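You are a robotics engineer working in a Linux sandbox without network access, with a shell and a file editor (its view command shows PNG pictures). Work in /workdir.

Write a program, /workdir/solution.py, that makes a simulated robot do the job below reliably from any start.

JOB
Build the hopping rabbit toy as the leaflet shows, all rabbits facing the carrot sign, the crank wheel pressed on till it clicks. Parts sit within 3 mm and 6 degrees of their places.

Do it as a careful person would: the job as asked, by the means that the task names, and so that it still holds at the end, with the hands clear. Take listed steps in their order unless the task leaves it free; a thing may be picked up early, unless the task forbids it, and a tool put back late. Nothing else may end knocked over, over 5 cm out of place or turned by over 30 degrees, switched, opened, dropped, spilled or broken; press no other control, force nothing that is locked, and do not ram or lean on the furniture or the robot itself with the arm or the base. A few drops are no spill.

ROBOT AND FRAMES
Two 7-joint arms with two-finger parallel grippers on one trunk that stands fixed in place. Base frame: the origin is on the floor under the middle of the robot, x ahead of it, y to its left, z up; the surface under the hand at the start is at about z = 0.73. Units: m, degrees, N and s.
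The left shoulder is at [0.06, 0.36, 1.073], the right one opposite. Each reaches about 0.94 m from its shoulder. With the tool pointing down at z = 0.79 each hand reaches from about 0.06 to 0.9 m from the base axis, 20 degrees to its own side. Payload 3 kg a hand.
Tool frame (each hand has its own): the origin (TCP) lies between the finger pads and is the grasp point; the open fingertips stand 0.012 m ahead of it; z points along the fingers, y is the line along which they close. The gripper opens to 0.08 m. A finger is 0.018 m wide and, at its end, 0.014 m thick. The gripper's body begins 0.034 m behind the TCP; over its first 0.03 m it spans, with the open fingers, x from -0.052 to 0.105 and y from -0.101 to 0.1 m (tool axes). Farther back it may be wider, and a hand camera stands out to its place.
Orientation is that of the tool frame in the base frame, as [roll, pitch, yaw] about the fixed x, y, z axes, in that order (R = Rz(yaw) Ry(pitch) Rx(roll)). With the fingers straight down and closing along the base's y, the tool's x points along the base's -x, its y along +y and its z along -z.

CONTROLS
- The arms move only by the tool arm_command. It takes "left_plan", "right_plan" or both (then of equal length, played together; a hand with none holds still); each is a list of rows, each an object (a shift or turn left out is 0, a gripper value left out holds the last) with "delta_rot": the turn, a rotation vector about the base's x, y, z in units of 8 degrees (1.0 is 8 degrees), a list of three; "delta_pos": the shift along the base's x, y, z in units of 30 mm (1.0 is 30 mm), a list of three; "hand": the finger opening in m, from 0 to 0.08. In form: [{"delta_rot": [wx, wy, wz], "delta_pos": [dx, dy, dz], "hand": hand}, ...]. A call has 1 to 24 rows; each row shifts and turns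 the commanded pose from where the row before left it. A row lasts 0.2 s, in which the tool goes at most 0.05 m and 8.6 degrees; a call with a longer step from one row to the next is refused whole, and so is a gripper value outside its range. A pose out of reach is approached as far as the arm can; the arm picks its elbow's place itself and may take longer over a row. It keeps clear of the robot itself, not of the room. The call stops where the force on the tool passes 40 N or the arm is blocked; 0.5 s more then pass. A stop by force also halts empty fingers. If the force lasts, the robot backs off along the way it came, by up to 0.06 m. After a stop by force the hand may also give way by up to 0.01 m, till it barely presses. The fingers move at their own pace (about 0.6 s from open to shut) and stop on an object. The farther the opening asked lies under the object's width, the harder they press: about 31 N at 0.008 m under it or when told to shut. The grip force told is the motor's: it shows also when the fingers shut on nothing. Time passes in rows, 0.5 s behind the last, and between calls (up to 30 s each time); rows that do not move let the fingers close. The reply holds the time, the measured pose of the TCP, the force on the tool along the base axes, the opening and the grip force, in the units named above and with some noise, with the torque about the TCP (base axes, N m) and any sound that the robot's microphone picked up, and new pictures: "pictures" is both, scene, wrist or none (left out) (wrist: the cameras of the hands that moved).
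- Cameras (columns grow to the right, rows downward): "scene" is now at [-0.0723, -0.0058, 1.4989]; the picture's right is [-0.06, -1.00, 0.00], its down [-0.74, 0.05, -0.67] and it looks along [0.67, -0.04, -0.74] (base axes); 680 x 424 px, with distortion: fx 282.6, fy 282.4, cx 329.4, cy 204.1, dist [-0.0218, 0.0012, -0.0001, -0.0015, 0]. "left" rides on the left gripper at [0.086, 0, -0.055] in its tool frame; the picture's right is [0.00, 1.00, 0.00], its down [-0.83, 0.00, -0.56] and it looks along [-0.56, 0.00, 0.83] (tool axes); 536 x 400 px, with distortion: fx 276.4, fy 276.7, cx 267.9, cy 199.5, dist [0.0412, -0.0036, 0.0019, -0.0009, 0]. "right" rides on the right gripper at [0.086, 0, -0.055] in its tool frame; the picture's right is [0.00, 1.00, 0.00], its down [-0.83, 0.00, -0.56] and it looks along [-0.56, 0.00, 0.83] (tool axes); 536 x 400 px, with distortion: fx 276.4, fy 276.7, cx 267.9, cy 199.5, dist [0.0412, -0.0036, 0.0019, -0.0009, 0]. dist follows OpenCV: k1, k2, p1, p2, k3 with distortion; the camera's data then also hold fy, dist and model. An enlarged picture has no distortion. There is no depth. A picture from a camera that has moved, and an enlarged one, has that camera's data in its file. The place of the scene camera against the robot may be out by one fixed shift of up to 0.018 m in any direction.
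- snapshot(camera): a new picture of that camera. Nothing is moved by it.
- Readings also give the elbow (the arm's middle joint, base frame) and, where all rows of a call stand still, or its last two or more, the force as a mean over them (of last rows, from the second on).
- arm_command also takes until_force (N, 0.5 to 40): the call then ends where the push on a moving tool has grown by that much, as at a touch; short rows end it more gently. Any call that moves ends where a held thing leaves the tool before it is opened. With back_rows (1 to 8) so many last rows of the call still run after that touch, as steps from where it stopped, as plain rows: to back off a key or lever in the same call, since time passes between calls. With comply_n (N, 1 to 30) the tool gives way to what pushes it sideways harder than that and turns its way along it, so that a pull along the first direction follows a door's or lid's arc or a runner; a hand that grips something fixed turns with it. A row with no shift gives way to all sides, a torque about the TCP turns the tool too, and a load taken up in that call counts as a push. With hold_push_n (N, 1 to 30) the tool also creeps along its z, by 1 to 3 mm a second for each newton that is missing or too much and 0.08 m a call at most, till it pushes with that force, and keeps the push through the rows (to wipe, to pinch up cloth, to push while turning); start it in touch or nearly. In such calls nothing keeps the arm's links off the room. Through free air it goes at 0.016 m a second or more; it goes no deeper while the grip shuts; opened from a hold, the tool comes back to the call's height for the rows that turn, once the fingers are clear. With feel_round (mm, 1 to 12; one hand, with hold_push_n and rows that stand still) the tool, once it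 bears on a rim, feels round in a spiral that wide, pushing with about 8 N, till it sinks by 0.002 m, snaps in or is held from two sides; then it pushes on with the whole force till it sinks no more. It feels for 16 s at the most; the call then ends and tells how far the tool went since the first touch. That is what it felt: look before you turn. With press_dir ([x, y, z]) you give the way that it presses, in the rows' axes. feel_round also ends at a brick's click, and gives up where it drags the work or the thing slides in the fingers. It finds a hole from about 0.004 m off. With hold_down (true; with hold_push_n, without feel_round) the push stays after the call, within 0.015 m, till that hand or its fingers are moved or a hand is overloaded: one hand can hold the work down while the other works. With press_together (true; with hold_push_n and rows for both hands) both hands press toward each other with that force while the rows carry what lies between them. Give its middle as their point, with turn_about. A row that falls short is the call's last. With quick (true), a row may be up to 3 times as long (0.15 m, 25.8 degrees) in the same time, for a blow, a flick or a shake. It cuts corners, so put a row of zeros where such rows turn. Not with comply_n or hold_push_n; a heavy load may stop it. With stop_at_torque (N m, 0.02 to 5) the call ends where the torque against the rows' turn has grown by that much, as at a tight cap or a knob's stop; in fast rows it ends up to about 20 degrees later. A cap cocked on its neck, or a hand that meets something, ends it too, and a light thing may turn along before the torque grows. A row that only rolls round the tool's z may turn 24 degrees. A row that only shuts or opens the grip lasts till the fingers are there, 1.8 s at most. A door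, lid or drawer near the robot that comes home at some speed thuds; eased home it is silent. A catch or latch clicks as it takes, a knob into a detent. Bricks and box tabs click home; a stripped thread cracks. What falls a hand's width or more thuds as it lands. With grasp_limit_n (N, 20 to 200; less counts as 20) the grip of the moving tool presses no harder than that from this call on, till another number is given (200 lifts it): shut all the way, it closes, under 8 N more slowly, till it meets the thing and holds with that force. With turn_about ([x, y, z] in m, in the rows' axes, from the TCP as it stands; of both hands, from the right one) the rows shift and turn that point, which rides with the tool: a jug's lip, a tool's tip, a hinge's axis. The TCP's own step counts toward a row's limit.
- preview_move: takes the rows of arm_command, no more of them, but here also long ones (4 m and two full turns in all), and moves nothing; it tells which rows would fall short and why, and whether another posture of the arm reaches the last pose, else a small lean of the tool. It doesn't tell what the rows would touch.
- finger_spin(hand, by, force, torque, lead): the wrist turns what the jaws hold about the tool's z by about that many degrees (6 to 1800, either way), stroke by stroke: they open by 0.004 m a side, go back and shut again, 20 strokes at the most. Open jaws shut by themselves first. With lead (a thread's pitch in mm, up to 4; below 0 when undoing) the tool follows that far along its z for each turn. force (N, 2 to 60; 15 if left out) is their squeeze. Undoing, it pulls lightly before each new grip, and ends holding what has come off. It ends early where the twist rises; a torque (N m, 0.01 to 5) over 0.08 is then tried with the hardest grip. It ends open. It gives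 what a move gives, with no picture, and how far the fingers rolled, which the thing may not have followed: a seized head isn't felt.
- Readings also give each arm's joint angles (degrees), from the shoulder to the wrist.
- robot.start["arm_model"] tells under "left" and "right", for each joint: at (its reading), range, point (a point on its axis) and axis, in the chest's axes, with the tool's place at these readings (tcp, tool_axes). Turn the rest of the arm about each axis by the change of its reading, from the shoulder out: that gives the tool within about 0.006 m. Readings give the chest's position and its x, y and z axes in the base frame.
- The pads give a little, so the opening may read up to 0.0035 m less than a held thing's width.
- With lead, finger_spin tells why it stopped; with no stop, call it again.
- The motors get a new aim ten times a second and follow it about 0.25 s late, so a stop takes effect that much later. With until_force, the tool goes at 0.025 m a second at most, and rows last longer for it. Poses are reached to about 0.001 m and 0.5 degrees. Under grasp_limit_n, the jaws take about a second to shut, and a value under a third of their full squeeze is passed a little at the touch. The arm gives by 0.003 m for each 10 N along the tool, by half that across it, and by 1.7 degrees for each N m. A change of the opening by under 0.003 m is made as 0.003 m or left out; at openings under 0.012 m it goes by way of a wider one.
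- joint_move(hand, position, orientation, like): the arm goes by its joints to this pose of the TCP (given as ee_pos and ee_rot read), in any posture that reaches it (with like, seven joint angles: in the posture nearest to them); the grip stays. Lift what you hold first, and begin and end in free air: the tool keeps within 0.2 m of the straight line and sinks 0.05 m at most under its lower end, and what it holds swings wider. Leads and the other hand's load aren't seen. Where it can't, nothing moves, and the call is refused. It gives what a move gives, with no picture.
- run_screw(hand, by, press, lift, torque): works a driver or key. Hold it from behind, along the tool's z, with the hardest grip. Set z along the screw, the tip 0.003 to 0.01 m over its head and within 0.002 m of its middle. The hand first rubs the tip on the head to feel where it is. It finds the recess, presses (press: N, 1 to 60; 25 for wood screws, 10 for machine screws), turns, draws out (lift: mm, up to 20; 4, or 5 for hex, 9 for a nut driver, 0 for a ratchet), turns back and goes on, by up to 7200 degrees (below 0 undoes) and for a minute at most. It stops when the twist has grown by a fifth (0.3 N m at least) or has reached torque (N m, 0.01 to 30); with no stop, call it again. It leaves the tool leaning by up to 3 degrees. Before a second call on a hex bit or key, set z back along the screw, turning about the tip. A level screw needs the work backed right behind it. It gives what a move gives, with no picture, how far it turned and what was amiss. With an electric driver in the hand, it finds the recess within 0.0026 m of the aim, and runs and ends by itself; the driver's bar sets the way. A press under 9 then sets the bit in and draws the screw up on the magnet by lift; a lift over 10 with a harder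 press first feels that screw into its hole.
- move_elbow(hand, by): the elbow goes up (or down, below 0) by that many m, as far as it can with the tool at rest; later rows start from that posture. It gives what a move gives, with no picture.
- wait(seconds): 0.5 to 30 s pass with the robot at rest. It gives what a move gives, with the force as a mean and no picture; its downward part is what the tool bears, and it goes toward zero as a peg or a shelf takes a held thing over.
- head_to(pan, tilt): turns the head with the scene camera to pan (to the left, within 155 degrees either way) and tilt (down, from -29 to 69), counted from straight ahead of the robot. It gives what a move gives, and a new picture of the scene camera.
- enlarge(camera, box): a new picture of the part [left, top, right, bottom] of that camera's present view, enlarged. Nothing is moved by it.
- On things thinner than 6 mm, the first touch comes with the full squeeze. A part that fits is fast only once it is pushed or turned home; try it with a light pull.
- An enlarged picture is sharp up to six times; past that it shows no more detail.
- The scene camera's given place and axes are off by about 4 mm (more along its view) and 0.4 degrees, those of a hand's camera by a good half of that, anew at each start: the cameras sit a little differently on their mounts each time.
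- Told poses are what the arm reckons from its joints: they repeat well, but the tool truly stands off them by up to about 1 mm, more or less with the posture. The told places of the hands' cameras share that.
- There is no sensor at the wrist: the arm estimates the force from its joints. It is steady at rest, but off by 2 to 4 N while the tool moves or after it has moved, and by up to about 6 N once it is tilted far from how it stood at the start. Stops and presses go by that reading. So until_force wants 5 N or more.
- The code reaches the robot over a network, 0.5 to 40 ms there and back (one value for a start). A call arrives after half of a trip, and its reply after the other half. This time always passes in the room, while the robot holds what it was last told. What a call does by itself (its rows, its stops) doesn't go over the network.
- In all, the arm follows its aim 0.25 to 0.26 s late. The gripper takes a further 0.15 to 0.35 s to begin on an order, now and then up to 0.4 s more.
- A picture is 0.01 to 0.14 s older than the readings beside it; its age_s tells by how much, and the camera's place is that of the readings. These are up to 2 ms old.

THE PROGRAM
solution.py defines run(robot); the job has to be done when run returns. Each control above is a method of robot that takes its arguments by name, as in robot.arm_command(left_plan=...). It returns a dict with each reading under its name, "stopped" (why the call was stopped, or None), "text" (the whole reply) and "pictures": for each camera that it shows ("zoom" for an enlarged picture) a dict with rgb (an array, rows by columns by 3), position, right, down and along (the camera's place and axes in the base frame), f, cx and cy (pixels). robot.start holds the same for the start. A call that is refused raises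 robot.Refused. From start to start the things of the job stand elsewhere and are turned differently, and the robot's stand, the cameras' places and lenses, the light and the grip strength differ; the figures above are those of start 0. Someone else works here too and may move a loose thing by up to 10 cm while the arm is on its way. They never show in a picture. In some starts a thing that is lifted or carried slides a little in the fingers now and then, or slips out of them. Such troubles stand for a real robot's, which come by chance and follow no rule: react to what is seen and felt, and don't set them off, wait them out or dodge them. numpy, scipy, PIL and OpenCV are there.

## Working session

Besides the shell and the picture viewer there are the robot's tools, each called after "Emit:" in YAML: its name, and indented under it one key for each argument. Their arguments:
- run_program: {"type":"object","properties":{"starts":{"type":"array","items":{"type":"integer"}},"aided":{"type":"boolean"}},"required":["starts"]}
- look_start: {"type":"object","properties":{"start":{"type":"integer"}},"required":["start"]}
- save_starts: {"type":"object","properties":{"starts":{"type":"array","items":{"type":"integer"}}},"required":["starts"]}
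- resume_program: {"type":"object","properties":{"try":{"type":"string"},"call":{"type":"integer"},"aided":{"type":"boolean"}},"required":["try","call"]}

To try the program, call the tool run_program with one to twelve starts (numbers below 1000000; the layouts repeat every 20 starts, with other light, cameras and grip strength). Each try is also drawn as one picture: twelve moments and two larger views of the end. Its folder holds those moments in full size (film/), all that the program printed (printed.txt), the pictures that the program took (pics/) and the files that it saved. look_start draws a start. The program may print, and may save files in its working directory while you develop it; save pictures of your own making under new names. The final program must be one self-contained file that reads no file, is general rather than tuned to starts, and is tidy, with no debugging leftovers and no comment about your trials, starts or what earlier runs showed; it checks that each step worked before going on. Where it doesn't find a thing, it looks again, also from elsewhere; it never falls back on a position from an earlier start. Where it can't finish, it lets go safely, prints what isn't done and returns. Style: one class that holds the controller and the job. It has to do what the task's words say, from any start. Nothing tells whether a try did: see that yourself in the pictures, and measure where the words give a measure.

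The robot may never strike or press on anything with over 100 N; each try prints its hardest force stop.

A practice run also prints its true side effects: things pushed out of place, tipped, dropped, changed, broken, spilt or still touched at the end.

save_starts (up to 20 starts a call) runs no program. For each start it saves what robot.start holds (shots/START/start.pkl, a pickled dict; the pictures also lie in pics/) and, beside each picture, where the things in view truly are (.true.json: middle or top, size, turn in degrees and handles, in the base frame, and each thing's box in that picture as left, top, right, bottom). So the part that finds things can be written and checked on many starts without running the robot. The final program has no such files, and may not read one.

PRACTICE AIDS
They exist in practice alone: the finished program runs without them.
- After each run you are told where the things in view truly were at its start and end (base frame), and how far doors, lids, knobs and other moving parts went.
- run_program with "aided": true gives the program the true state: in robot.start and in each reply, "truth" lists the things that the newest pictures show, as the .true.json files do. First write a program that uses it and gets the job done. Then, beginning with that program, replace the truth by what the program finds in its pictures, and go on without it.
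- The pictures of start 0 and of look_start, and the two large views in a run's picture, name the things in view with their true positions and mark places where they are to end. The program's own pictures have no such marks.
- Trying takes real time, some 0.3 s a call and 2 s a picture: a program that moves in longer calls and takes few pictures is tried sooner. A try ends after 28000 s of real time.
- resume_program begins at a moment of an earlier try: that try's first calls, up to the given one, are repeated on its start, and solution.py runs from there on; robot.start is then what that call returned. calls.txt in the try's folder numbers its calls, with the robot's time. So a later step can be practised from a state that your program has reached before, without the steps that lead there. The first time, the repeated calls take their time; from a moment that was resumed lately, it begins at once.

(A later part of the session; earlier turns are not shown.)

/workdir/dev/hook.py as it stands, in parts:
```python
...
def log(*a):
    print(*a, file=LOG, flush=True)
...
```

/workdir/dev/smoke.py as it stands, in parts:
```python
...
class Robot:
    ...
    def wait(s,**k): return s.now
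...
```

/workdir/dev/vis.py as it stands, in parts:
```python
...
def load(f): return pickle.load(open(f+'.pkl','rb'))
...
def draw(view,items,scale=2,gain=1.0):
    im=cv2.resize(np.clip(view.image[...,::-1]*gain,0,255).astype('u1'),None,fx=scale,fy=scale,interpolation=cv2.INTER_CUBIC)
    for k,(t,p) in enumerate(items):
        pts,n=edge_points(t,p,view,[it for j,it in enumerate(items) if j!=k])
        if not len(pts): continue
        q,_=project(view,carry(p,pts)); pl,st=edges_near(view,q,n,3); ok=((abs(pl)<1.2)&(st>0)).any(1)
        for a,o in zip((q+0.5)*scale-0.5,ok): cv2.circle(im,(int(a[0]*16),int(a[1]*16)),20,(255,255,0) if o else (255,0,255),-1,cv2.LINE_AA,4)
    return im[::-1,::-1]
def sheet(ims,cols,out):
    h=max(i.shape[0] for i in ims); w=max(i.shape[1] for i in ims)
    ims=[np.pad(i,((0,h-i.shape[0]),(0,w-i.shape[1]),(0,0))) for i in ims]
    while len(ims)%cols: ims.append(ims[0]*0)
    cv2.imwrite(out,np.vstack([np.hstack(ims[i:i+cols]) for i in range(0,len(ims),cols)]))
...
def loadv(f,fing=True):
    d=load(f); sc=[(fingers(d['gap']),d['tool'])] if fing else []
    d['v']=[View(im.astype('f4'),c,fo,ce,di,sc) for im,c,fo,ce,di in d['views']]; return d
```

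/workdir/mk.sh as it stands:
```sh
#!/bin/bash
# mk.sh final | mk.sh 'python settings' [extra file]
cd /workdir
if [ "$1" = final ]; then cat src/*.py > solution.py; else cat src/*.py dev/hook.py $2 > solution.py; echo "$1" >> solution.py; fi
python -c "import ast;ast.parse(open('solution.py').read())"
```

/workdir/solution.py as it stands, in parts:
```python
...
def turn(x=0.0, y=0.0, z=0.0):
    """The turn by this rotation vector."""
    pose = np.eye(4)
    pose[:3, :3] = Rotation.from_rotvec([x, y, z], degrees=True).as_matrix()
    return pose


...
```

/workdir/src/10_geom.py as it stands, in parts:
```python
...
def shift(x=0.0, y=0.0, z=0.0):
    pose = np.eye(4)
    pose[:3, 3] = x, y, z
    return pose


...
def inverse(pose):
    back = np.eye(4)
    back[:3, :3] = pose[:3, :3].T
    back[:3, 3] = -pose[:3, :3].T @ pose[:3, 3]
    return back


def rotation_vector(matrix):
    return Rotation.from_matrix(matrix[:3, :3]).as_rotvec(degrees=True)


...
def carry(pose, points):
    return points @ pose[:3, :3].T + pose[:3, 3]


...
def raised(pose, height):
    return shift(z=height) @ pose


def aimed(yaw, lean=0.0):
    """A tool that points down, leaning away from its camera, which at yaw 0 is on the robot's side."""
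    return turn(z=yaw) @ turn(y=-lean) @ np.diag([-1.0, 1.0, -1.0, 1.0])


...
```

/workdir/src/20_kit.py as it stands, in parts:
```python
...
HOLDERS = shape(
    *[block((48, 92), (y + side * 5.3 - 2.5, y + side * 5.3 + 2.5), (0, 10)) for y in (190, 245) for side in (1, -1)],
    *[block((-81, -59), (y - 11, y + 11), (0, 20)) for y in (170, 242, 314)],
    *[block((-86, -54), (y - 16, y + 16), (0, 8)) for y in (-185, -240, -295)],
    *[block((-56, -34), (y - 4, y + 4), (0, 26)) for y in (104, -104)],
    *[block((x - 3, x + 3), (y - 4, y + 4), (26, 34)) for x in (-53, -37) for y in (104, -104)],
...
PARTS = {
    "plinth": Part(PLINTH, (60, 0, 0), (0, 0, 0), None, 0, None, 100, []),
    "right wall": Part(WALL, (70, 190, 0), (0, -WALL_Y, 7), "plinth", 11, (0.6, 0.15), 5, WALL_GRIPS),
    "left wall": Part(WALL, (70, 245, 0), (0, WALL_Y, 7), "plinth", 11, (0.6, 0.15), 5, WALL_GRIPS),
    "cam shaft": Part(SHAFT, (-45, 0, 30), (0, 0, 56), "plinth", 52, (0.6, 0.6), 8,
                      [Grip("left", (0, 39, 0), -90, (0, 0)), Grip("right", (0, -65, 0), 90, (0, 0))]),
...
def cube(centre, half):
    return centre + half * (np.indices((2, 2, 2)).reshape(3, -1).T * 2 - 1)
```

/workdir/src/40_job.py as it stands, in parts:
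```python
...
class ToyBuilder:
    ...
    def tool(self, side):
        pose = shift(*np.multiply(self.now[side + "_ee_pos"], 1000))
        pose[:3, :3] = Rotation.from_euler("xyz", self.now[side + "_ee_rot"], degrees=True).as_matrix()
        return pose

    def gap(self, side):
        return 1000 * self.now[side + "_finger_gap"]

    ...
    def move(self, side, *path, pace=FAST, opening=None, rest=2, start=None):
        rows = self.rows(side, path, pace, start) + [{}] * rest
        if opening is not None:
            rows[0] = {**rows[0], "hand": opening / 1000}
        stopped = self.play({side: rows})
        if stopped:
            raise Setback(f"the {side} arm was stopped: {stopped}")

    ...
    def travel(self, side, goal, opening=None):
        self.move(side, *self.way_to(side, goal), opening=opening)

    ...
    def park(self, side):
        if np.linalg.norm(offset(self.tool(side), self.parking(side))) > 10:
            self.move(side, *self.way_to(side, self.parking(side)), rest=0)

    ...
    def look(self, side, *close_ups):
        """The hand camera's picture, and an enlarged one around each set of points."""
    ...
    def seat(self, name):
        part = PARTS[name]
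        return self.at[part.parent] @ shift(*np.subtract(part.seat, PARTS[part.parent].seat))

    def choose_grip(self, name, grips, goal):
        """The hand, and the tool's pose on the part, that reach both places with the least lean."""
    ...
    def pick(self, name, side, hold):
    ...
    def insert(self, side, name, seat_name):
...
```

```bash
cd /workdir && dev/lg 029_start30 200 | grep -v '^ move' | cut -c1-190
```

```text
 grip left wall left lean 0 0
 v011 c39 left wall +0 moved [-0.01 0.02 -0.01 0.01 0.01 0.01] match (0.97, 202) true [-0.3 0.3 -0.]
 v012 c42 left wall +0 moved [0.68 0.02 -0.31 0.03 0.13 -0.] match (0.94, 195) true [0.5 0.3 -0.4]
 T 39.1 [617. 195. 860.] [0.0, -0.5, -1.1] 4.8 25.6 [([0.621, 0.195, 0.808], -90.0, 20)]
 T 40.0 [617. 195. 880.] [-1.0, -1.5, -0.4] 4.8 24.8 [([0.621, 0.195, 0.828], -90.0, 20)]
 T 40.9 [617. 195. 900.] [-2.0, -2.2, -0.4] 4.8 24.5 [([0.621, 0.195, 0.848], -90.0, 20)]
 T 41.9 [617. 195. 920.] [-2.3, -4.0, -0.4] 4.8 24.6 [([0.621, 0.195, 0.868], -90.0, 20)]
 T 42.8 [617. 177. 920.] [-2.0, -0.8, -0.2] 4.8 25.1 [([0.621, 0.177, 0.868], -90.0, 20)]
 T 43.7 [617. 159. 920.] [-1.3, -1.8, 0.6] 4.8 25.1 [([0.621, 0.16, 0.868], -90.0, 20)]
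 T 44.6 [617. 141. 920.] [-1.7, -1.8, 0.4] 4.8 25.4 [([0.621, 0.141, 0.868], -90.0, 20)]
 T 45.5 [618. 123. 920.] [-2.7, -2.1, 0.1] 4.8 25.0 [([0.622, 0.123, 0.868], -90.0, 20)]
 T 46.5 [617. 106. 920.] [-0.5, -2.3, 1.4] 4.8 25.0 [([0.621, 0.106, 0.868], -90.0, 20)]
 T 47.4 [617. 88. 921.] [-3.0, -2.2, -0.1] 4.8 25.3 [([0.621, 0.088, 0.868], -90.0, 20)]
 T 48.3 [617. 69. 920.] [-2.5, -2.4, 0.6] 4.8 25.0 [([0.621, 0.07, 0.868], -90.0, 20)]
 T 49.2 [617. 51. 920.] [-2.5, -2.8, 1.1] 4.8 24.7 [([0.621, 0.051, 0.867], -90.0, 20)]
 T 50.2 [617. 69. 920.] [-1.5, -3.1, -0.1] 4.8 24.9 [([0.621, 0.069, 0.868], -90.0, 20)]
 T 51.1 [617. 87. 920.] [-2.9, -1.9, -0.6] 4.8 24.8 [([0.621, 0.087, 0.868], -90.0, 20)]
 T 52.0 [618. 105. 920.] [-2.5, -2.0, -1.7] 4.8 25.0 [([0.622, 0.105, 0.867], -90.0, 20)]
 T 53.0 [618. 123. 920.] [0.0, -1.2, 0.0] 4.8 24.3 [([0.622, 0.123, 0.867], -90.0, 20)]
 T 53.9 [617. 141. 920.] [0.1, -0.3, 0.9] 4.8 25.0 [([0.621, 0.141, 0.868], -90.0, 20)]
 T 54.8 [617. 159. 920.] [-0.3, -3.0, 0.1] 4.8 25.1 [([0.621, 0.159, 0.868], -90.0, 20)]
 T 55.7 [617. 177. 920.] [-1.1, -1.6, 0.5] 4.8 24.7 [([0.622, 0.177, 0.868], -90.0, 20)]
 T 56.7 [618. 195. 920.] [-1.6, -2.9, 0.5] 4.8 24.7 [([0.622, 0.195, 0.868], -90.0, 20)]
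```

```bash
cd /workdir && cat > dev/x41.py <<'E'
def MAIN(d):
    name='left wall'; part=PARTS[name]
    side, hold, short = d.choose_grip(name, part.grips[:1], d.seat(name))
    mv=d.move
    def stop_at_lift(side,*p,**k):
        if side in d.held: raise SystemError
        return mv(side,*p,**k)
    d.move=stop_at_lift
    try: d.pick(name, side, hold)
    except SystemError: pass
    d.move=mv
    def rep():
        v=d.look(side)
        t=[t for t in d.robot.truth if 'wall' in t['name'] and t['centre'][1]>-0.1]
        log('  T %.1f'%d.robot.clock, d.tool(side)[:3,3].round(0), d.now['left_force'], d.gap(side), d.now['left_grip_force'], [(x['centre'],x['yaw'],x['tilt']) for x in t])
    rep()
    try:
        for i in range(16): d.move(side,raised(d.goal[side],3),pace=3,rest=0,start=d.goal[side]); rep()
    except Setback as e:
        log(e); rep(); d.now=d.robot.wait(seconds=1); rep()
E
./mk.sh "RESUME='/workdir/runs/028_start30/state_35.pkl'" dev/x41.py
```

```text
(no output)
```

Emit:
resume_program:
  try: "runs/028_start30"
  call: 35
  aided: true

```text
start 30: the program ran to its end; ended at 49 s after 41 calls; force stops 0; side effects: hop wall is still touched; picture: runs/030_start30/film.png
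truly, at the start (base frame, m): end wall middle [0.635, 0.14, 0.804], turned -90.0 degrees; end wall middle [0.635, 0.195, 0.804], turned -90.0 degrees; cam shaft middle [0.52, -0.057, 0.779], turned -146.0 degrees; grass deck middle [0.443, -0.05, 0.765], turned -90.0 degrees; guide block middle [0.495, -0.235, 0.763], turned -90.0 degrees; white hopping rabbit middle [0.495, 0.12, 0.807], turned -90.0 degrees; guide block middle [0.495, -0.29, 0.763], turned -90.0 degrees; pink hopping rabbit middle [0.495, 0.192, 0.807], turned -90.0 degrees; guide block middle [0.495, -0.345, 0.763], turned -90.0 degrees; yellow hopping rabbit middle [0.495, 0.264, 0.807], turned -90.0 degrees; carrot sign middle [0.635, -0.34, 0.787], turned -90.0 degrees; crank wheel middle [0.635, -0.26, 0.772], turned 163.0 degrees; cam toy board middle [0.565, -0.05, 0.757], turned -90.0 degrees; toy plinth middle [0.625, -0.05, 0.759], turned -90.0 degrees; cam toy leaflet middle [0.896, -0.028, 0.863], turned -101.0 degrees
truly, at the end (base frame, m): end wall middle [0.625, -0.15, 0.811], turned -90.0 degrees; end wall middle [0.635, 0.196, 0.852], turned -90.0 degrees; cam shaft middle [0.52, -0.057, 0.779], turned -146.0 degrees; grass deck middle [0.443, -0.05, 0.765], turned -90.0 degrees; guide block middle [0.495, -0.235, 0.763], turned -90.0 degrees; white hopping rabbit middle [0.495, 0.12, 0.807], turned -90.0 degrees; guide block middle [0.495, -0.29, 0.763], turned -90.0 degrees; pink hopping rabbit middle [0.495, 0.192, 0.807], turned -90.0 degrees; guide block middle [0.495, -0.345, 0.763], turned -90.0 degrees; yellow hopping rabbit middle [0.495, 0.264, 0.807], turned -90.0 degrees; carrot sign middle [0.635, -0.34, 0.787], turned -90.0 degrees; crank wheel middle [0.635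, -0.26, 0.772], turned 163.0 degrees; toy plinth middle [0.625, -0.05, 0.759], turned -90.0 degrees; cam toy board middle [0.565, -0.05, 0.757], turned -90.0 degrees; cam toy leaflet middle [0.896, -0.028, 0.863], turned -101.0 degrees
built 2 calls 76 clock 49.1
```

```bash
cd /workdir && dev/lg 030_start30 200 | grep -v '^ move' | cut -c1-190
```

```text
 grip left wall left lean 0 0
 v011 c39 left wall +0 moved [-0.05 0.02 0.01 0.01 0.02 0.] match (0.95, 202) true [-0.6 0.2 -0.1]
 v012 c42 left wall +0 moved [0.65 0.07 -0.26 0.01 0.13 -0.01] match (0.95, 193) true [0.2 0.3 -0.3]
 T 37.5 [618. 195. 832.] [-2.5, -2.1, 1.1] 4.8 24.8 [([0.635, 0.195, 0.804], -90.0, 0)]
 T 38.2 [618. 195. 835.] [-2.6, -3.6, -0.7] 4.8 24.6 [([0.635, 0.195, 0.807], -90.0, 0)]
 T 38.9 [618. 195. 839.] [-0.9, -2.0, -1.5] 4.8 24.5 [([0.635, 0.195, 0.811], -90.0, 0)]
 T 39.6 [617. 195. 841.] [-0.2, -1.6, -1.8] 4.8 24.7 [([0.635, 0.195, 0.813], -90.0, 0)]
 T 40.4 [617. 195. 845.] [-1.2, -1.5, -0.6] 4.8 24.9 [([0.635, 0.195, 0.816], -90.0, 0)]
 T 41.1 [618. 195. 848.] [-1.3, -1.8, -0.7] 4.8 24.4 [([0.635, 0.195, 0.819], -90.0, 0)]
 T 41.8 [618. 195. 850.] [-1.7, -2.9, -0.9] 4.8 25.4 [([0.635, 0.195, 0.822], -90.0, 0)]
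 T 42.5 [617. 196. 853.] [-1.3, -2.5, -2.4] 4.8 25.3 [([0.635, 0.195, 0.825], -90.0, 0)]
 T 43.2 [618. 196. 856.] [-1.4, -2.8, -2.2] 4.8 25.3 [([0.635, 0.195, 0.828], -90.0, 0)]
 T 44.0 [617. 196. 859.] [-1.1, -2.9, -1.2] 4.8 25.2 [([0.635, 0.196, 0.831], -90.0, 0)]
 T 44.7 [617. 196. 862.] [-0.9, -2.2, -1.2] 4.8 25.2 [([0.635, 0.196, 0.834], -90.0, 0)]
 T 45.4 [618. 195. 865.] [-1.7, -2.3, -0.5] 4.8 24.7 [([0.635, 0.195, 0.837], -90.0, 0)]
 T 46.2 [617. 195. 868.] [-1.6, -3.5, 0.1] 4.8 25.0 [([0.635, 0.195, 0.84], -90.0, 0)]
 T 46.9 [618. 195. 871.] [-2.6, -2.9, -0.2] 4.8 25.1 [([0.635, 0.195, 0.843], -90.0, 0)]
 T 47.6 [618. 196. 875.] [-2.8, -2.5, -1.0] 4.8 24.7 [([0.635, 0.195, 0.846], -90.0, 0)]
 T 48.4 [618. 195. 878.] [-2.8, -3.0, -1.6] 4.8 24.8 [([0.635, 0.195, 0.849], -90.0, 0)]
 T 49.1 [618. 196. 880.] [-2.2, -2.9, -0.8] 4.8 25.4 [([0.635, 0.196, 0.852], -90.0, 0)]
```

```bash
cd /workdir
cat > dev/x42.py <<'E'
def MAIN(d):
    print(d.robot.start['arm_model']['left']['range'] if 'arm_model' in d.robot.start else None)
    def pv(side, *poses):
        rows=[]; here=d.tool(side)
        for p in poses:
            rows.append({"delta_pos": list((p-here)[:3,3]/30), "delta_rot": list(rotation_vector(p@inverse(here))/8)}); here=p
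        r=d.robot.r.preview_move(**{side+'_plan':rows}); return r
    r=pv('left', shift(600,200,800)@aimed(0)); print({k:v for k,v in r.items() if k!='pictures'})
    r=pv('left', shift(600,200,800)@aimed(0), shift(1000,0,800)@aimed(0), shift(600,200,800)@aimed(0)); print({k:v for k,v in r.items() if k!='pictures'})
    for side,sg in (('left',1),('right',-1)):
        for lean in (-45,0,45):
            out=[]
            for yaw in range(-180,181,30):
                r=pv(side, shift(550,sg*150,900)@aimed(yaw/2), shift(550,sg*150,900)@aimed(yaw,lean), shift(550,sg*150,770)@aimed(yaw,lean)); out.append((yaw,r['text']))
            for y,t in out: log(side,lean,y,t.replace('\n',' | ')[:260])
    d.park('left')
    d.travel('left', d.mat@shift(40,190,90)@aimed(0),opening=80); d.look('left',carry(d.mat,cube((70,190,5),30)))
    d.travel('left', d.mat@shift(70,100,120)@aimed(-90)); d.look('left',carry(d.mat,cube((70,190,5),30)))
E
./mk.sh "RESUME='/workdir/runs/028_start30/state_35.pkl'" dev/x42.py; python -c "
import pickle;d=pickle.load(open('/workdir/shots/0/start.pkl','rb'));print(d['arm_model']['left']['range'],d['arm_model']['right']['range'])"; ls runs/028_start17/m0[5-9]* | xargs -n1 basename | tr '\n' ' '
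```

```text
[[-164.0, 164.0], [-99.0, 99.0], [-164.0, 164.0], [6.0, 174.0], [-164.0, 164.0], [-33.0, 179.0], [-209.0, 119.0]] [[-164.0, 164.0], [-99.0, 99.0], [-164.0, 164.0], [6.0, 174.0], [-164.0, 164.0], [-33.0, 179.0], [-209.0, 119.0]]
m050_right_guide.jpg m051_deck.jpg m051_right_guide.jpg m052_deck.jpg m052_right_guide.jpg m053_right_guide.jpg m054_right_guide.jpg m055_yellow_rabbit.jpg m056_yellow_rabbit.jpg m057_deck.jpg m057_yellow_rabbit.jpg m058_deck.jpg m058_yellow_rabbit.jpg m059_yellow_rabbit.jpg m060_yellow_rabbit.jpg m061_pink_rabbit.jpg m062_pink_rabbit.jpg m063_deck.jpg m063_pink_rabbit.jpg m064_deck.jpg m064_pink_rabbit.jpg m065_pink_rabbit.jpg m066_pink_rabbit.jpg m067_white_rabbit.jpg m068_white_rabbit.jpg m069_deck.jpg m069_white_rabbit.jpg m070_deck.jpg m070_white_rabbit.jpg m071_white_rabbit.jpg m072_white_rabbit.jpg m073_carrot_sign.jpg m074_carrot_sign.jpg m075_carrot_sign.jpg m075_deck.jpg m076_carrot_sign.jpg m076_deck.jpg m077_carrot_sign.jpg m078_carrot_sign.jpg 
```

Emit:
resume_program:
  try: "runs/028_start30"
  call: 35
  aided: true

```text
start 30: the program ran to its end; ended at 44 s after 88 calls; force stops 0; side effects: none; picture: runs/031_start30/film.png
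truly, at the start (base frame, m): end wall middle [0.635, 0.14, 0.804], turned -90.0 degrees; end wall middle [0.635, 0.195, 0.804], turned -90.0 degrees; cam shaft middle [0.52, -0.057, 0.779], turned -146.0 degrees; grass deck middle [0.443, -0.05, 0.765], turned -90.0 degrees; guide block middle [0.495, -0.235, 0.763], turned -90.0 degrees; white hopping rabbit middle [0.495, 0.12, 0.807], turned -90.0 degrees; guide block middle [0.495, -0.29, 0.763], turned -90.0 degrees; pink hopping rabbit middle [0.495, 0.192, 0.807], turned -90.0 degrees; guide block middle [0.495, -0.345, 0.763], turned -90.0 degrees; yellow hopping rabbit middle [0.495, 0.264, 0.807], turned -90.0 degrees; carrot sign middle [0.635, -0.34, 0.787], turned -90.0 degrees; crank wheel middle [0.635, -0.26, 0.772], turned 163.0 degrees; cam toy board middle [0.565, -0.05, 0.757], turned -90.0 degrees; toy plinth middle [0.625, -0.05, 0.759], turned -90.0 degrees; cam toy leaflet middle [0.896, -0.028, 0.863], turned -101.0 degrees
truly, at the end (base frame, m): end wall middle [0.625, -0.15, 0.811], turned -90.0 degrees; end wall middle [0.635, 0.197, 0.804], turned -90.0 degrees; cam shaft middle [0.52, -0.057, 0.779], turned -146.0 degrees; grass deck middle [0.443, -0.05, 0.765], turned -90.0 degrees; guide block middle [0.495, -0.235, 0.763], turned -90.0 degrees; white hopping rabbit middle [0.495, 0.12, 0.807], turned -90.0 degrees; guide block middle [0.495, -0.29, 0.763], turned -90.0 degrees; pink hopping rabbit middle [0.495, 0.192, 0.807], turned -90.0 degrees; guide block middle [0.495, -0.345, 0.763], turned -90.0 degrees; yellow hopping rabbit middle [0.495, 0.264, 0.807], turned -90.0 degrees; carrot sign middle [0.635, -0.34, 0.787], turned -90.0 degrees; crank wheel middle [0.635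, -0.26, 0.772], turned 163.0 degrees; toy plinth middle [0.625, -0.05, 0.759], turned -90.0 degrees; cam toy board middle [0.565, -0.05, 0.757], turned -90.0 degrees; cam toy leaflet middle [0.896, -0.028, 0.863], turned -101.0 degrees
uld fall short: row 2, 3 (row 2: the arm is stretched; short by 0.203 m and 0.0 degrees; another posture of the arm reaches the last pose)', 'left hand would fall short': 'row 2, 3 (row 2: the arm is stretched; short by 0.203 m and 0.0 degrees; another posture of the arm reaches the last pose)', 'truth': [{'name': 'end wall', 'centre': [0.625, -0.15, 0.811], 'size': [0.005, 0.08, 0.108], 'yaw': -90.0, 'tilt': 0, 'foot_top_z': [0.757, 0.865]}, {'name': 'end wall', 'centre': [0.635, 0.195, 0.804], 'size': [0.005, 0.08, 0.108], 'yaw': -90.0, 'tilt': 0, 'foot_top_z': [0.75, 0.858]}, {'name': 'cam shaft', 'centre': [0.52, -0.057, 0.779], 'size': [0.05, 0.052, 0.238], 'yaw': -146.0, 'tilt': 90, 'foot_top_z': [0.754, 0.804]}, {'name': 'grass deck', 'centre': [0.443, -0.05, 0.765], 'size': [0.228, 0.058, 0.01], 'yaw': -90.0, 'tilt': 0, 'foot_top_z': [0.76, 0.77]}, {'name': 'guide block', 'centre': [0.495, -0.235, 0.763], 'size': [0.022, 0.022, 0.026], 'yaw': -90.0, 'tilt': 0, 'foot_top_z': [0.75, 0.776]}, {'name': 'white hopping rabbit', 'centre': [0.495, 0.12, 0.807], 'size': [0.045, 0.008, 0.114], 'yaw': -90.0, 'tilt': 0, 'foot_top_z': [0.75, 0.864]}, {'name': 'guide block', 'centre': [0.495, -0.29, 0.763], 'size': [0.022, 0.022, 0.026], 'yaw': -90.0, 'tilt': 0, 'foot_top_z': [0.75, 0.776]}, {'name': 'pink hopping rabbit', 'centre': [0.495, 0.192, 0.807], 'size': [0.045, 0.008, 0.114], 'yaw': -90.0, 'tilt': 0, 'foot_top_z': [0.75, 0.864]}, {'name': 'guide block', 'centre': [0.495, -0.345, 0.763], 'size': [0.022, 0.022, 0.026], 'yaw': -90.0, 'tilt':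 0, 'foot_top_z': [0.75, 0.776]}, {'name': 'yellow hopping rabbit', 'centre': [0.495, 0.264, 0.807], 'size': [0.045, 0.008, 0.114], 'yaw': -90.0, 'tilt': 0, 'foot_top_z': [0.75, 0.864]}, {'name': 'carrot sign', 'centre': [0.635, -0.34, 0.787], 'size': [0.022, 0.005, 0.074], 'yaw': -90.0, 'tilt': 0, 'foot_top_z': [0.75, 0.824]}, {'name': 'crank wheel', 'centre': [0.635, -0.26, 0.772], 'size': [0.043, 0.043, 0.039], 'yaw': 163.0, 'tilt': 90, 'foot_top_z': [0.75, 0.793]}, {'name': 'toy plinth', 'centre': [0.625, -0.05, 0.759], 'size': [0.25, 0.1, 0.018], 'yaw': -90.0, 'tilt': 0, 'foot_top_z': [0.75, 0.768]}, {'name': 'cam toy board', 'centre': [0.565, -0.05, 0.757], 'size': [0.7, 0.32, 0.054], 'yaw': -90.0, 'tilt': 0, 'foot_top_z': [0.73, 0.784]}, {'name': 'cam toy leaflet', 'centre': [0.896, -0.028, 0.863], 'size': [0.42, 0.193, 0.265], 'yaw': -101.0, 'tilt': 0, 'foot_top_z': [0.73, 0.995]}]}
built 2 calls 43 clock 43.9
```

```bash
cd /workdir && dev/lg 031_start30 250 | grep -v '^ move' | grep -v 'every row\|all rows' | head -40
```

```text
left 0 150 left hand would fall short: row 2, 3 (row 2: joint 7 at its end (1 is at the shoulder); short by 0.0 m and 7.0 degrees; another posture of the arm reaches the last pose)
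left 0 180 left hand would fall short: row 2, 3 (row 2: joint 7 at its end (1 is at the shoulder); short by 0.0 m and 38.0 degrees; another posture of the arm reaches the last pose)
left 45 150 left hand would fall short: row 2, 3 (row 2: joint 2, 7 at its end (1 is at the shoulder); short by 0.002 m and 10.0 degrees; another posture of the arm reaches the last pose)
left 45 180 left hand would fall short: row 2, 3 (row 2: joint 2, 7 at its end (1 is at the shoulder); short by 0.001 m and 39.0 degrees; another posture of the arm reaches the last pose)
right -45 -180 right hand would fall short: row 1, 2, 3 (row 1: the arm would meet the other arm; short by 0.121 m and 29.0 degrees; another posture of the arm reaches the last pose)
right -45 -150 right hand would fall short: row 1, 2, 3 (row 1: the arm would meet the other arm; short by 0.132 m and 26.0 degrees; another posture of the arm reaches the last pose)
right -45 -120 right hand would fall short: row 1, 2, 3 (row 1: the arm would meet the other arm; short by 0.135 m and 21.0 degrees; another posture of the arm reaches the last pose)
right -45 -90 right hand would fall short: row 1, 2, 3 (row 1: the arm would meet the other arm; short by 0.129 m and 15.0 degrees; another posture of the arm reaches the last pose)
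right -45 -60 right hand would fall short: row 1, 2, 3 (row 1: the arm would meet the other arm; short by 0.119 m and 10.0 degrees; no clear posture reaches the last pose from here; it does with the tool turned by [13.0, 8.0, 0.0] degrees about the b
right -45 -30 right hand would fall short: row 1, 2, 3 (row 1: the arm would meet the other arm; short by 0.171 m and 7.0 degrees; no clear posture reaches the last pose from here; it does with the tool turned by [15.0, 26.0, 0.0] degrees about the b
right -45 0 right hand would fall short: row 1, 2, 3 (row 1: the arm would meet the other arm; short by 0.174 m and 0.0 degrees; no clear posture reaches the last pose from here)
right -45 30 right hand would fall short: row 1, 2, 3 (row 1: the arm would meet the other arm; short by 0.174 m and 7.0 degrees; no clear posture reaches the last pose from here)
right -45 60 right hand would fall short: row 1, 2, 3 (row 1: the arm would meet the other arm; short by 0.165 m and 13.0 degrees; no clear posture reaches the last pose from here)
right -45 90 right hand would fall short: row 1, 2, 3 (row 1: the arm would meet the other arm; short by 0.152 m and 18.0 degrees; another posture of the arm reaches the last pose)
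right -45 120 right hand would fall short: row 1, 2, 3 (row 1: the arm would meet the other arm; short by 0.134 m and 21.0 degrees; another posture of the arm reaches the last pose)
right -45 150 right hand would fall short: row 1, 2, 3 (row 1: the arm would meet the other arm; short by 0.111 m and 22.0 degrees; another posture of the arm reaches the last pose)
right -45 180 right hand would fall short: row 1, 2, 3 (row 1: the arm would meet the other arm; short by 0.111 m and 25.0 degrees; another posture of the arm reaches the last pose)
right 0 -180 right hand would fall short: row 1, 2, 3 (row 1: the arm would meet the other arm; short by 0.121 m and 29.0 degrees; no clear posture reaches the last pose from here; it does with the tool turned by [21.0, -21.0, 0.0] degrees about the 
right 0 -150 right hand would fall short: row 1, 2, 3 (row 1: the arm would meet the other arm; short by 0.132 m and 26.0 degrees; no clear posture reaches the last pose from here; it does with the tool turned by [-26.0, -15.0, 0.0] degrees about the
right 0 -120 right hand would fall short: row 1, 2, 3 (row 1: the arm would meet the other arm; short by 0.135 m and 21.0 degrees; no clear posture reaches the last pose from here; it does with the tool turned by [-29.0, -8.0, 0.0] degrees about the 
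right 0 -90 right hand would fall short: row 1, 2, 3 (row 1: the arm would meet the other arm; short by 0.129 m and 15.0 degrees; no clear posture reaches the last pose from here; it does with the tool turned by [21.0, -21.0, 0.0] degrees about the b
right 0 -60 right hand would fall short: row 1, 2, 3 (row 1: the arm would meet the other arm; short by 0.119 m and 10.0 degrees; no clear posture reaches the last pose from here; it does with the tool turned by [29.0, -8.0, 0.0] degrees about the ba
right 0 -30 right hand would fall short: row 1, 2, 3 (row 1: the arm would meet the other arm; short by 0.171 m and 7.0 degrees; no clear posture reaches the last pose from here; it does with the tool turned by [26.0, -15.0, 0.0] degrees about the ba
right 0 0 right hand would fall short: row 1, 2, 3 (row 1: the arm would meet the other arm; short by 0.174 m and 0.0 degrees; no clear posture reaches the last pose from here; it does with the tool turned by [21.0, -21.0, 0.0] degrees about the base
right 0 30 right hand would fall short: row 1, 2, 3 (row 1: the arm would meet the other arm; short by 0.174 m and 7.0 degrees; no clear posture reaches the last pose from here)
right 0 60 right hand would fall short: row 1, 2, 3 (row 1: the arm would meet the other arm; short by 0.165 m and 13.0 degrees; no clear posture reaches the last pose from here; it does with the tool turned by [26.0, -15.0, 0.0] degrees about the ba
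right 0 90 right hand would fall short: row 1, 2, 3 (row 1: the arm would meet the other arm; short by 0.152 m and 18.0 degrees; no clear posture reaches the last pose from here; it does with the tool turned by [21.0, -21.0, 0.0] degrees about the ba
right 0 120 right hand would fall short: row 1, 2, 3 (row 1: the arm would meet the other arm; short by 0.134 m and 21.0 degrees; no clear posture reaches the last pose from here; it does with the tool turned by [29.0, -8.0, 0.0] degrees about the ba
right 0 150 right hand would fall short: row 1, 2, 3 (row 1: the arm would meet the other arm; short by 0.111 m and 22.0 degrees; no clear posture reaches the last pose from here; it does with the tool turned by [26.0, -15.0, 0.0] degrees about the b
right 0 180 right hand would fall short: row 1, 2, 3 (row 1: the arm would meet the other arm; short by 0.111 m and 25.0 degrees; no clear posture reaches the last pose from here; it does with the tool turned by [21.0, -21.0, 0.0] degrees about the b
right 45 -180 right hand would fall short: row 1, 2, 3 (row 1: the arm would meet the other arm; short by 0.121 m and 29.0 degrees; no clear posture reaches the last pose from here)
right 45 -150 right hand would fall short: row 1, 2, 3 (row 1: the arm would meet the other arm; short by 0.132 m and 26.0 degrees; no clear posture reaches the last pose from here)
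right 45 -120 right hand would fall short: row 1, 2, 3 (row 1: the arm would meet the other arm; short by 0.135 m and 21.0 degrees; no clear posture reaches the last pose from here; it does with the tool turned by [-13.0, -1.0, 7.0] degrees about the
right 45 -90 right hand would fall short: row 1, 2, 3 (row 1: the arm would meet the other arm; short by 0.129 m and 15.0 degrees; another posture of the arm reaches the last pose)
right 45 -60 right hand would fall short: row 1, 2, 3 (row 1: the arm would meet the other arm; short by 0.119 m and 10.0 degrees; another posture of the arm reaches the last pose)
right 45 -30 right hand would fall short: row 1, 2, 3 (row 1: the arm would meet the other arm; short by 0.171 m and 7.0 degrees; another posture of the arm reaches the last pose)
right 45 0 right hand would fall short: row 1, 2, 3 (row 1: the arm would meet the other arm; short by 0.174 m and 0.0 degrees; another posture of the arm reaches the last pose)
right 45 30 right hand would fall short: row 1, 2, 3 (row 1: the arm would meet the other arm; short by 0.174 m and 7.0 degrees; another posture of the arm reaches the last pose)
right 45 60 right hand would fall short: row 1, 2, 3 (row 1: the arm would meet the other arm; short by 0.165 m and 13.0 degrees; another posture of the arm reaches the last pose)
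right 45 90 right hand would fall short: row 1, 2, 3 (row 1: the arm would meet the other arm; short by 0.152 m and 18.0 degrees; another posture of the arm reaches the last pose)
```

```bash
cd /workdir && cat > dev/x43.py <<'E'
def MAIN(d):
    d.now=d.robot.wait(seconds=0.5)
    for side,pts in (('left',[(-70,242,10),(70,215,5)]),('right',[(-70,-240,5),(70,-200,5),(-45,-104,25)])):
        d.park(d.SIDES[side=='left'])
        for p in pts:
            for yaw in (0,-90 if side=='left' else 90):
                d.travel(side, d.mat@shift(*p)@shift(z=150 if abs(p[1])<150 else 125)@turn(z=yaw)@shift(x=10)@aimed(0),opening=80); d.now=d.robot.wait(seconds=0.5)
                d.look(side,carry(d.mat,cube(p,np.array([25,40,10]))))
E
ls runs/028_start17/state*; ./mk.sh "RESUME='/workdir/runs/028_start17/$(cd runs/028_start17; ls state_* | sort -t_ -k2 -n | tail -1)'" dev/x43.py; tail -1 solution.py
```

```text
runs/028_start17/state_122.pkl
runs/028_start17/state_150.pkl
runs/028_start17/state_173.pkl
runs/028_start17/state_197.pkl
runs/028_start17/state_220.pkl
runs/028_start17/state_244.pkl
runs/028_start17/state_267.pkl
runs/028_start17/state_291.pkl
runs/028_start17/state_34.pkl
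runs/028_start17/state_67.pkl
runs/028_start17/state_87.pkl
runs/028_start17/state_9.pkl
RESUME='/workdir/runs/028_start17/state_291.pkl'
```

Emit:
resume_program:
  try: "runs/028_start17"
  call: 291

```text
start 17: the program ran to its end; ended at 389 s after 43 calls; force stops 0; side effects: none; picture: runs/032_start17/film.png
truly, at the start (base frame, m): end wall middle [0.735, 0.24, 0.804], turned -90.0 degrees; end wall middle [0.735, 0.295, 0.804], turned -90.0 degrees; cam shaft middle [0.62, 0.043, 0.779], turned -146.0 degrees; grass deck middle [0.543, 0.05, 0.765], turned -90.0 degrees; guide block middle [0.595, -0.135, 0.763], turned -90.0 degrees; white hopping rabbit middle [0.595, 0.221, 0.807], turned -90.0 degrees; guide block middle [0.595, -0.19, 0.763], turned -90.0 degrees; pink hopping rabbit middle [0.595, 0.293, 0.807], turned -90.0 degrees; guide block middle [0.595, -0.245, 0.763], turned -90.0 degrees; yellow hopping rabbit middle [0.595, 0.365, 0.807], turned -90.0 degrees; carrot sign middle [0.735, -0.24, 0.787], turned -90.0 degrees; crank wheel middle [0.735, -0.159, 0.772], turned 163.0 degrees; cam toy board middle [0.665, 0.05, 0.757], turned -90.0 degrees; toy plinth middle [0.725, 0.05, 0.759], turned -90.0 degrees
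truly, at the end (base frame, m): end wall middle [0.725, -0.049, 0.811], turned -90.0 degrees; end wall middle [0.725, 0.151, 0.811], turned -90.0 degrees; cam shaft middle [0.725, 0.044, 0.804], turned 8.0 degrees; grass deck middle [0.726, 0.051, 0.855], turned -90.0 degrees; guide block middle [0.726, 0.117, 0.859], turned -90.0 degrees; white hopping rabbit middle [0.726, 0.117, 0.875], turned -90.0 degrees; guide block middle [0.726, 0.062, 0.859], turned -90.0 degrees; pink hopping rabbit middle [0.725, 0.063, 0.886], turned -90.0 degrees; guide block middle [0.725, 0.009, 0.859], turned -90.0 degrees; yellow hopping rabbit middle [0.726, 0.009, 0.885], turned -90.0 degrees; carrot sign middle [0.735, -0.24, 0.787], turned -90.0 degrees; crank wheel middle [0.725, -0.081, 0.806], turned 1.0 degrees; cam toy board middle [0.665, 0.05, 0.757], turned -90.0 degrees; toy plinth middle [0.725, 0.05, 0.759], turned -90.0 degrees; cam toy leaflet middle [0.993, 0.083, 0.863], turned -96.0 degrees
built 12 calls 334 clock 389.2
```

```bash
cd /workdir && ls runs/032_start17/v*.pkl | xargs -n1 basename | tr '\n' ' '; python - <<'E'
import sys; sys.path.insert(0,'dev')
from vis import *
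ims=[]
for f in sorted(glob.glob('runs/032_start17/v*.pkl')):
    d=loadv(f[:-4]); v=d['v'][-1]
    ims.append(cv2.resize(draw(v,[(HOLDERS,d['mat'])],1,1.3),(480,358)))
sheet(ims,4,'pics/t.png')
E
```

```text
v073.pkl v074.pkl v075.pkl v076.pkl v077.pkl v078.pkl v079.pkl v080.pkl v081.pkl v082.pkl 
```

View /workdir/pics/t.png

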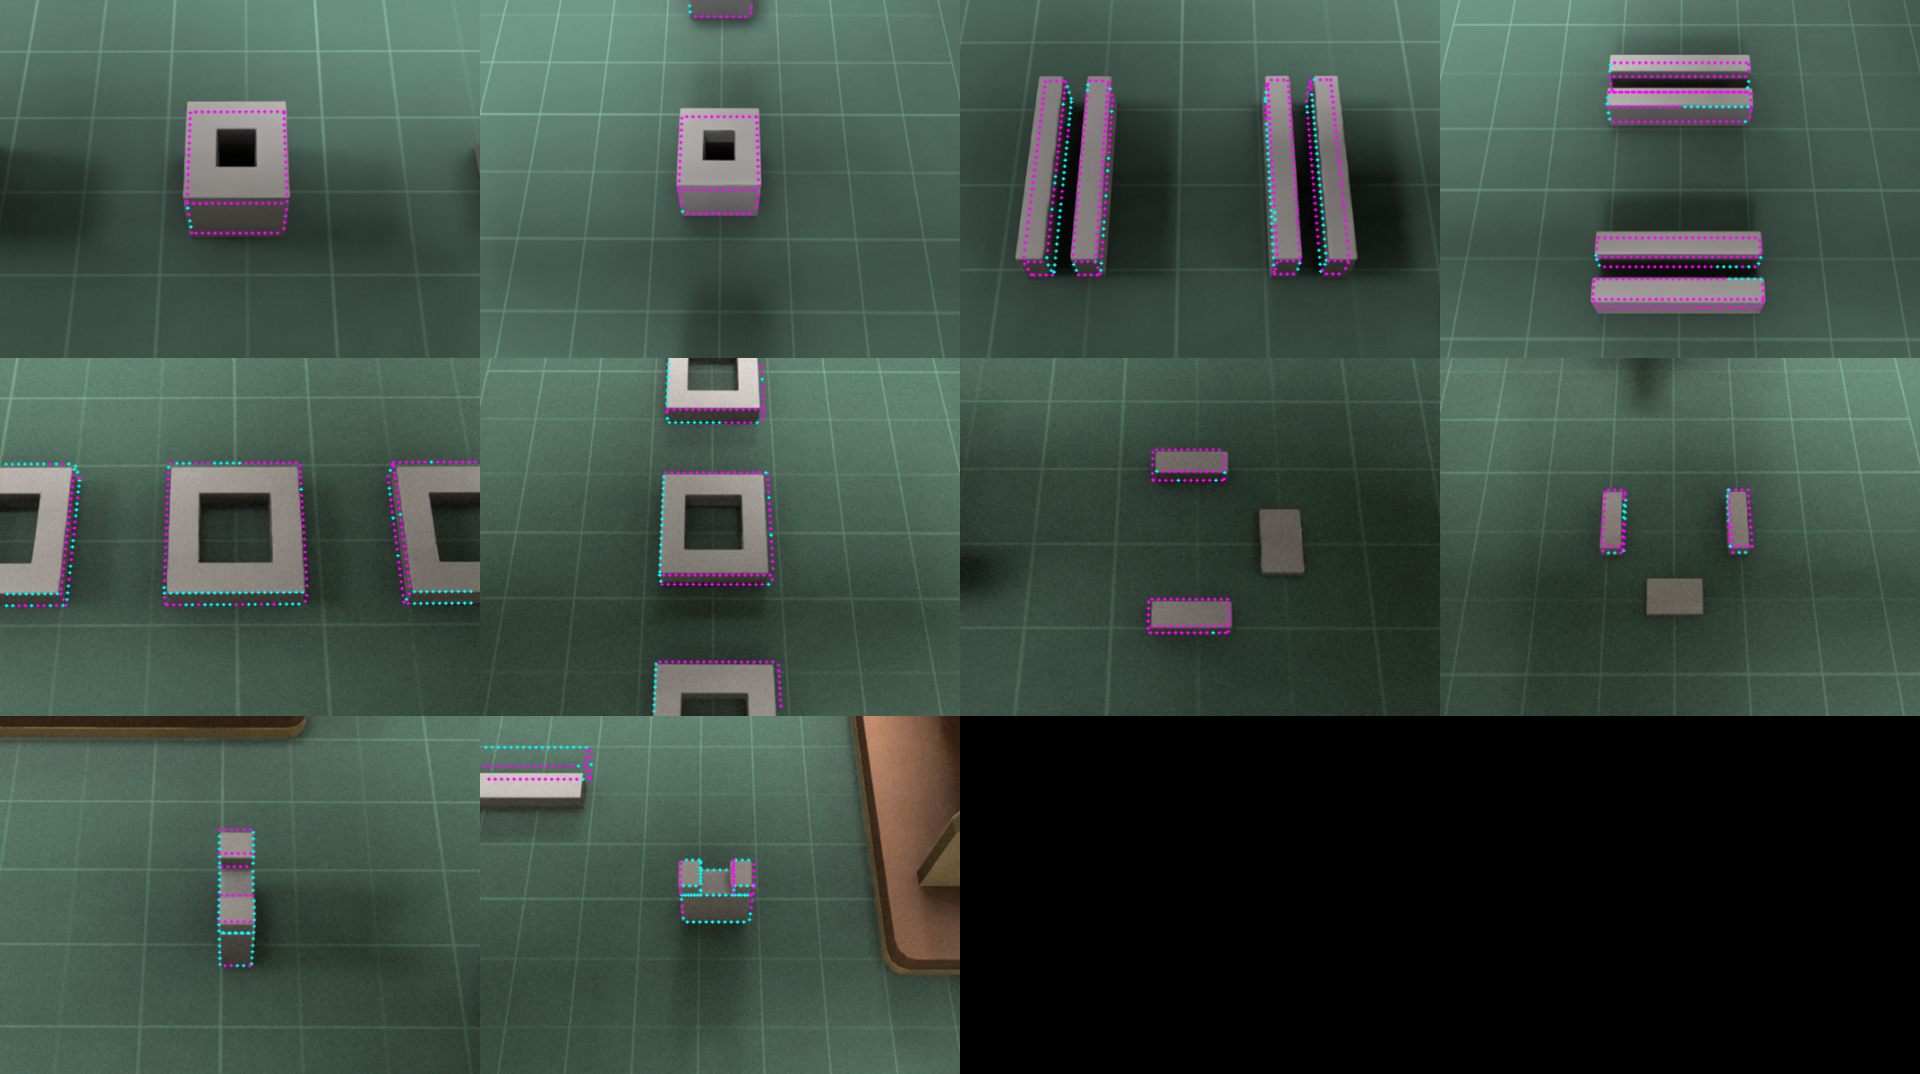

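```bash
cd /workdir && cat dev/pfit.py; sed -n 1,30p dev/m8.py
```

```text
exec(open('dev/vis.py').read())
def epts(thing,pose,view,others,spacing=4.0):
    eye = view.camera[:3, 3]
    sight = unit(carry(inverse(pose), eye) - thing.ends.mean(1))
    facing = np.einsum("efk,ek->ef", thing.normals, sight); front = facing >= 0
    drawn = np.nonzero((front[:, 0] != front[:, 1]) | (thing.sharp & (facing.min(1) >= 0)))[0]
    ends = thing.ends[drawn]
    pixels, depth = project(view, carry(pose, ends))
    length = np.linalg.norm(pixels[:, 1] - pixels[:, 0], axis=1) * (depth.max(1) > 10)
    total = np.r_[0, np.cumsum(np.minimum(length, 4000))]
    marks = np.arange(spacing / 2, total[-1], spacing)
    edge = np.searchsorted(total, marks) - 1
    part = (marks - total[edge]) / np.diff(total)[edge]
    run = ends[edge, 1] - ends[edge, 0]
    points = ends[edge, 0] + run * part[:, None]
    pixels, depth = project(view, carry(pose, points))
    keep = in_frame(view, pixels, 4) & (depth > 20)
    keep[keep] = in_sight(carry(pose, points[keep]), eye, [(thing, pose), *others, *view.scene])
    tangent = unit(project(view, carry(pose, points[keep] + 0.05 * unit(run[keep])))[0] - pixels[keep])
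    return points[keep], tangent[:, ::-1] * [1, -1], drawn[edge[keep]], part[keep]
def pfit(make,p0,sig,groups,spans=(3,2,1.2,0.8,0.5,0.5),verbose=True):
    """make(p,tag)->shape ; groups: list of dict(pose, spread, views=[(view,tag)], others)"""
    names=list(p0); p=np.array([p0[k] for k in names],float); pp=p.copy(); s=np.array([sig.get(k,2.0) for k in names]); n=len(p)
    for g in groups: g['prior']=g['pose'].copy()
    N=n+6*len(groups)
    for span in spans:
        J=[];PL=[];ST=[];RE=[]; cache={}
        for gi,g in enumerate(groups):
            for view,tag in g['views']:
                if tag not in cache:
                    th=make(dict(zip(names,p)),tag); cache[tag]=th,[(make(dict(zip(names,p+0.01*np.eye(n)[k])),tag).ends-th.ends)/0.01 for k in range(n)]
                th,D=cache[tag]
                pts,nor,e,part=epts(th,g['pose'],view,g.get('others',()))
                if not len(pts): continue
                pix,dep=project(view,carry(g['pose'],pts)); reach=float(np.clip(span*view.focal[0]/np.median(dep),2,40))
                pl,st=edges_near(view,pix,nor,reach); sl=pixel_slopes(view,g['pose'],pts,nor)
                j=np.zeros((len(pts),N)); j[:,n+6*gi:n+6*gi+6]=sl
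                for k in range(n): j[:,k]=((D[k][e,0]*(1-part[:,None])+D[k][e,1]*part[:,None])*sl[:,:3]).sum(1)
                J.append(j);PL.append(pl);ST.append(st);RE.append(np.full(len(pts),reach))
        J,PL,ST,RE=map(np.concatenate,(J,PL,ST,RE)); trust=ST/(ST+6)
        K=np.diag(np.r_[s,np.concatenate([g['spread'] for g in groups])]**-2.0)
        away=np.r_[p-pp,np.concatenate([offset(g['pose'],g['prior']) for g in groups])]; ch=np.zeros(N)
        for share in np.geomspace(0.8,0.15,12):
            sc=np.maximum(RE*share,0.6)[:,None]; miss=PL-(J@ch)[:,None]; w=trust/(1+(miss/sc)**2)**2; c=np.arange(len(miss)),w.argmax(1)
            W=J.T*w[c]/(sc[:,0]**2); H=W@J+K; ch=np.linalg.solve(H,W@PL[c]-K@away)
        p+=ch[:n]
        for gi,g in enumerate(groups): g['pose']=g['pose']@step(ch[n+6*gi:n+6*gi+6])
    miss=abs(PL-(J@ch)[:,None]); sd=np.sqrt(np.diag(np.linalg.inv(H)))
    if verbose:
        print('match',((miss<1.2)&(ST>0)).any(1).mean().round(3),len(miss)); print({k:(round(float(v),2),round(float(e),2)) for k,v,e in zip(names,p,sd)})
        for g in groups: print('  ',offset(g['pose'],g['prior']))
    return dict(zip(names,p))
exec(open('dev/m7.py').read().split("def carrot")[0])
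O=np.array([(-15.5,62.5),(9.5,62.5),(12,64),(15.5,67.2),(19,66.3),(22,67.5),(23.3,70.5),(22.3,73.7),(19,75.3),(17.5,80.5),(13.5,85.8),(8,88.8),(-1.5,89.8),(-3.2,94.8),(0.7,101),(2.8,108),(2.3,112.3),(0.3,113.3),(-3.3,111),(-6,106.7),(-7.7,112),(-10.3,114),(-12.6,111.5),(-13.5,105),(-12.6,96.5),(-17.5,94.6),(-21,91),(-22,87.3),(-20.5,83.5),(-16.7,81),(-12.2,80.3),(-12.6,74.5),(-11.2,68.7),(-15.7,68.6),(-17.7,66.8),(-17.7,64.2)])
T=np.roll(O,-1,0)-np.roll(O,1,0); N=unit(T[:,::-1]*[1,-1])
def outline(p): return O+N*np.array([p['n%d'%i] for i in range(len(O))])[:,None]
def rabbit(p,tag):
    return shape(prism(rectangle(p['w'],p['w']),0,p['zc'],taper=(p['t'],1)),prism(rectangle(p['w'],p['w']),p['zc'],p['zr']),prism(outline(p),-p['h'],p['h'],ALONG_X))
G=[group('026_start0',k,n,(2,2,.5,.3,.3,.5)) for k,n in (((7,8),'pink rabbit'),((9,),'white rabbit'),((10,),'yellow rabbit'))]
for r,n in (('025_start2','pink rabbit'),('025_start5','white rabbit'),('025_start19','yellow rabbit')):
    k=ks(r,n,False); G.append(group(r,k[:2],n,(1,1,1,.3,.3,.5)))
    g=group(r,ks(r,n,True)[:1],n,(1,.5,.5,.3,.3,.5))
    d0=loadv('runs/%s/v%03d'%(r,k[1])); g['pose']=g['d']['tool']@inverse(d0['tool'])@G[-1]['pose']; G.append(g)
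p0=dict(w=8,zc=2.5,t=.68,zr=70,h=2.5,**{'n%d'%i:0 for i in range(len(O))})
p=pfit(rabbit,p0,dict(w=.2,t=.1,h=.1,**{'n%d'%i:.5 for i in range(len(O))}),G,spans=(1.5,1,.6,.4,.4),verbose=False)
print({k:round(p[k],2) for k in list(p0)[:5]}); print([tuple(map(float,q)) for q in outline(p).round(1)])
for g in G: print(offset(g['pose'],g['prior']),fit(rabbit(p,0),g['pose'],[v for v,_ in g['views']],(1,1,1,.3,.3,.3),g['others'],(.8,)).match.round(2))
ims=[draw(v,[(rabbit(p,0),G[i]['pose'])]+G[i]['others'][:1],1) for i,j in ((0,2),(0,5),(3,1),(4,1)) for v,_ in G[i]['views'][j:j+1]]
sheet(ims,4,'pics/t.png')
```

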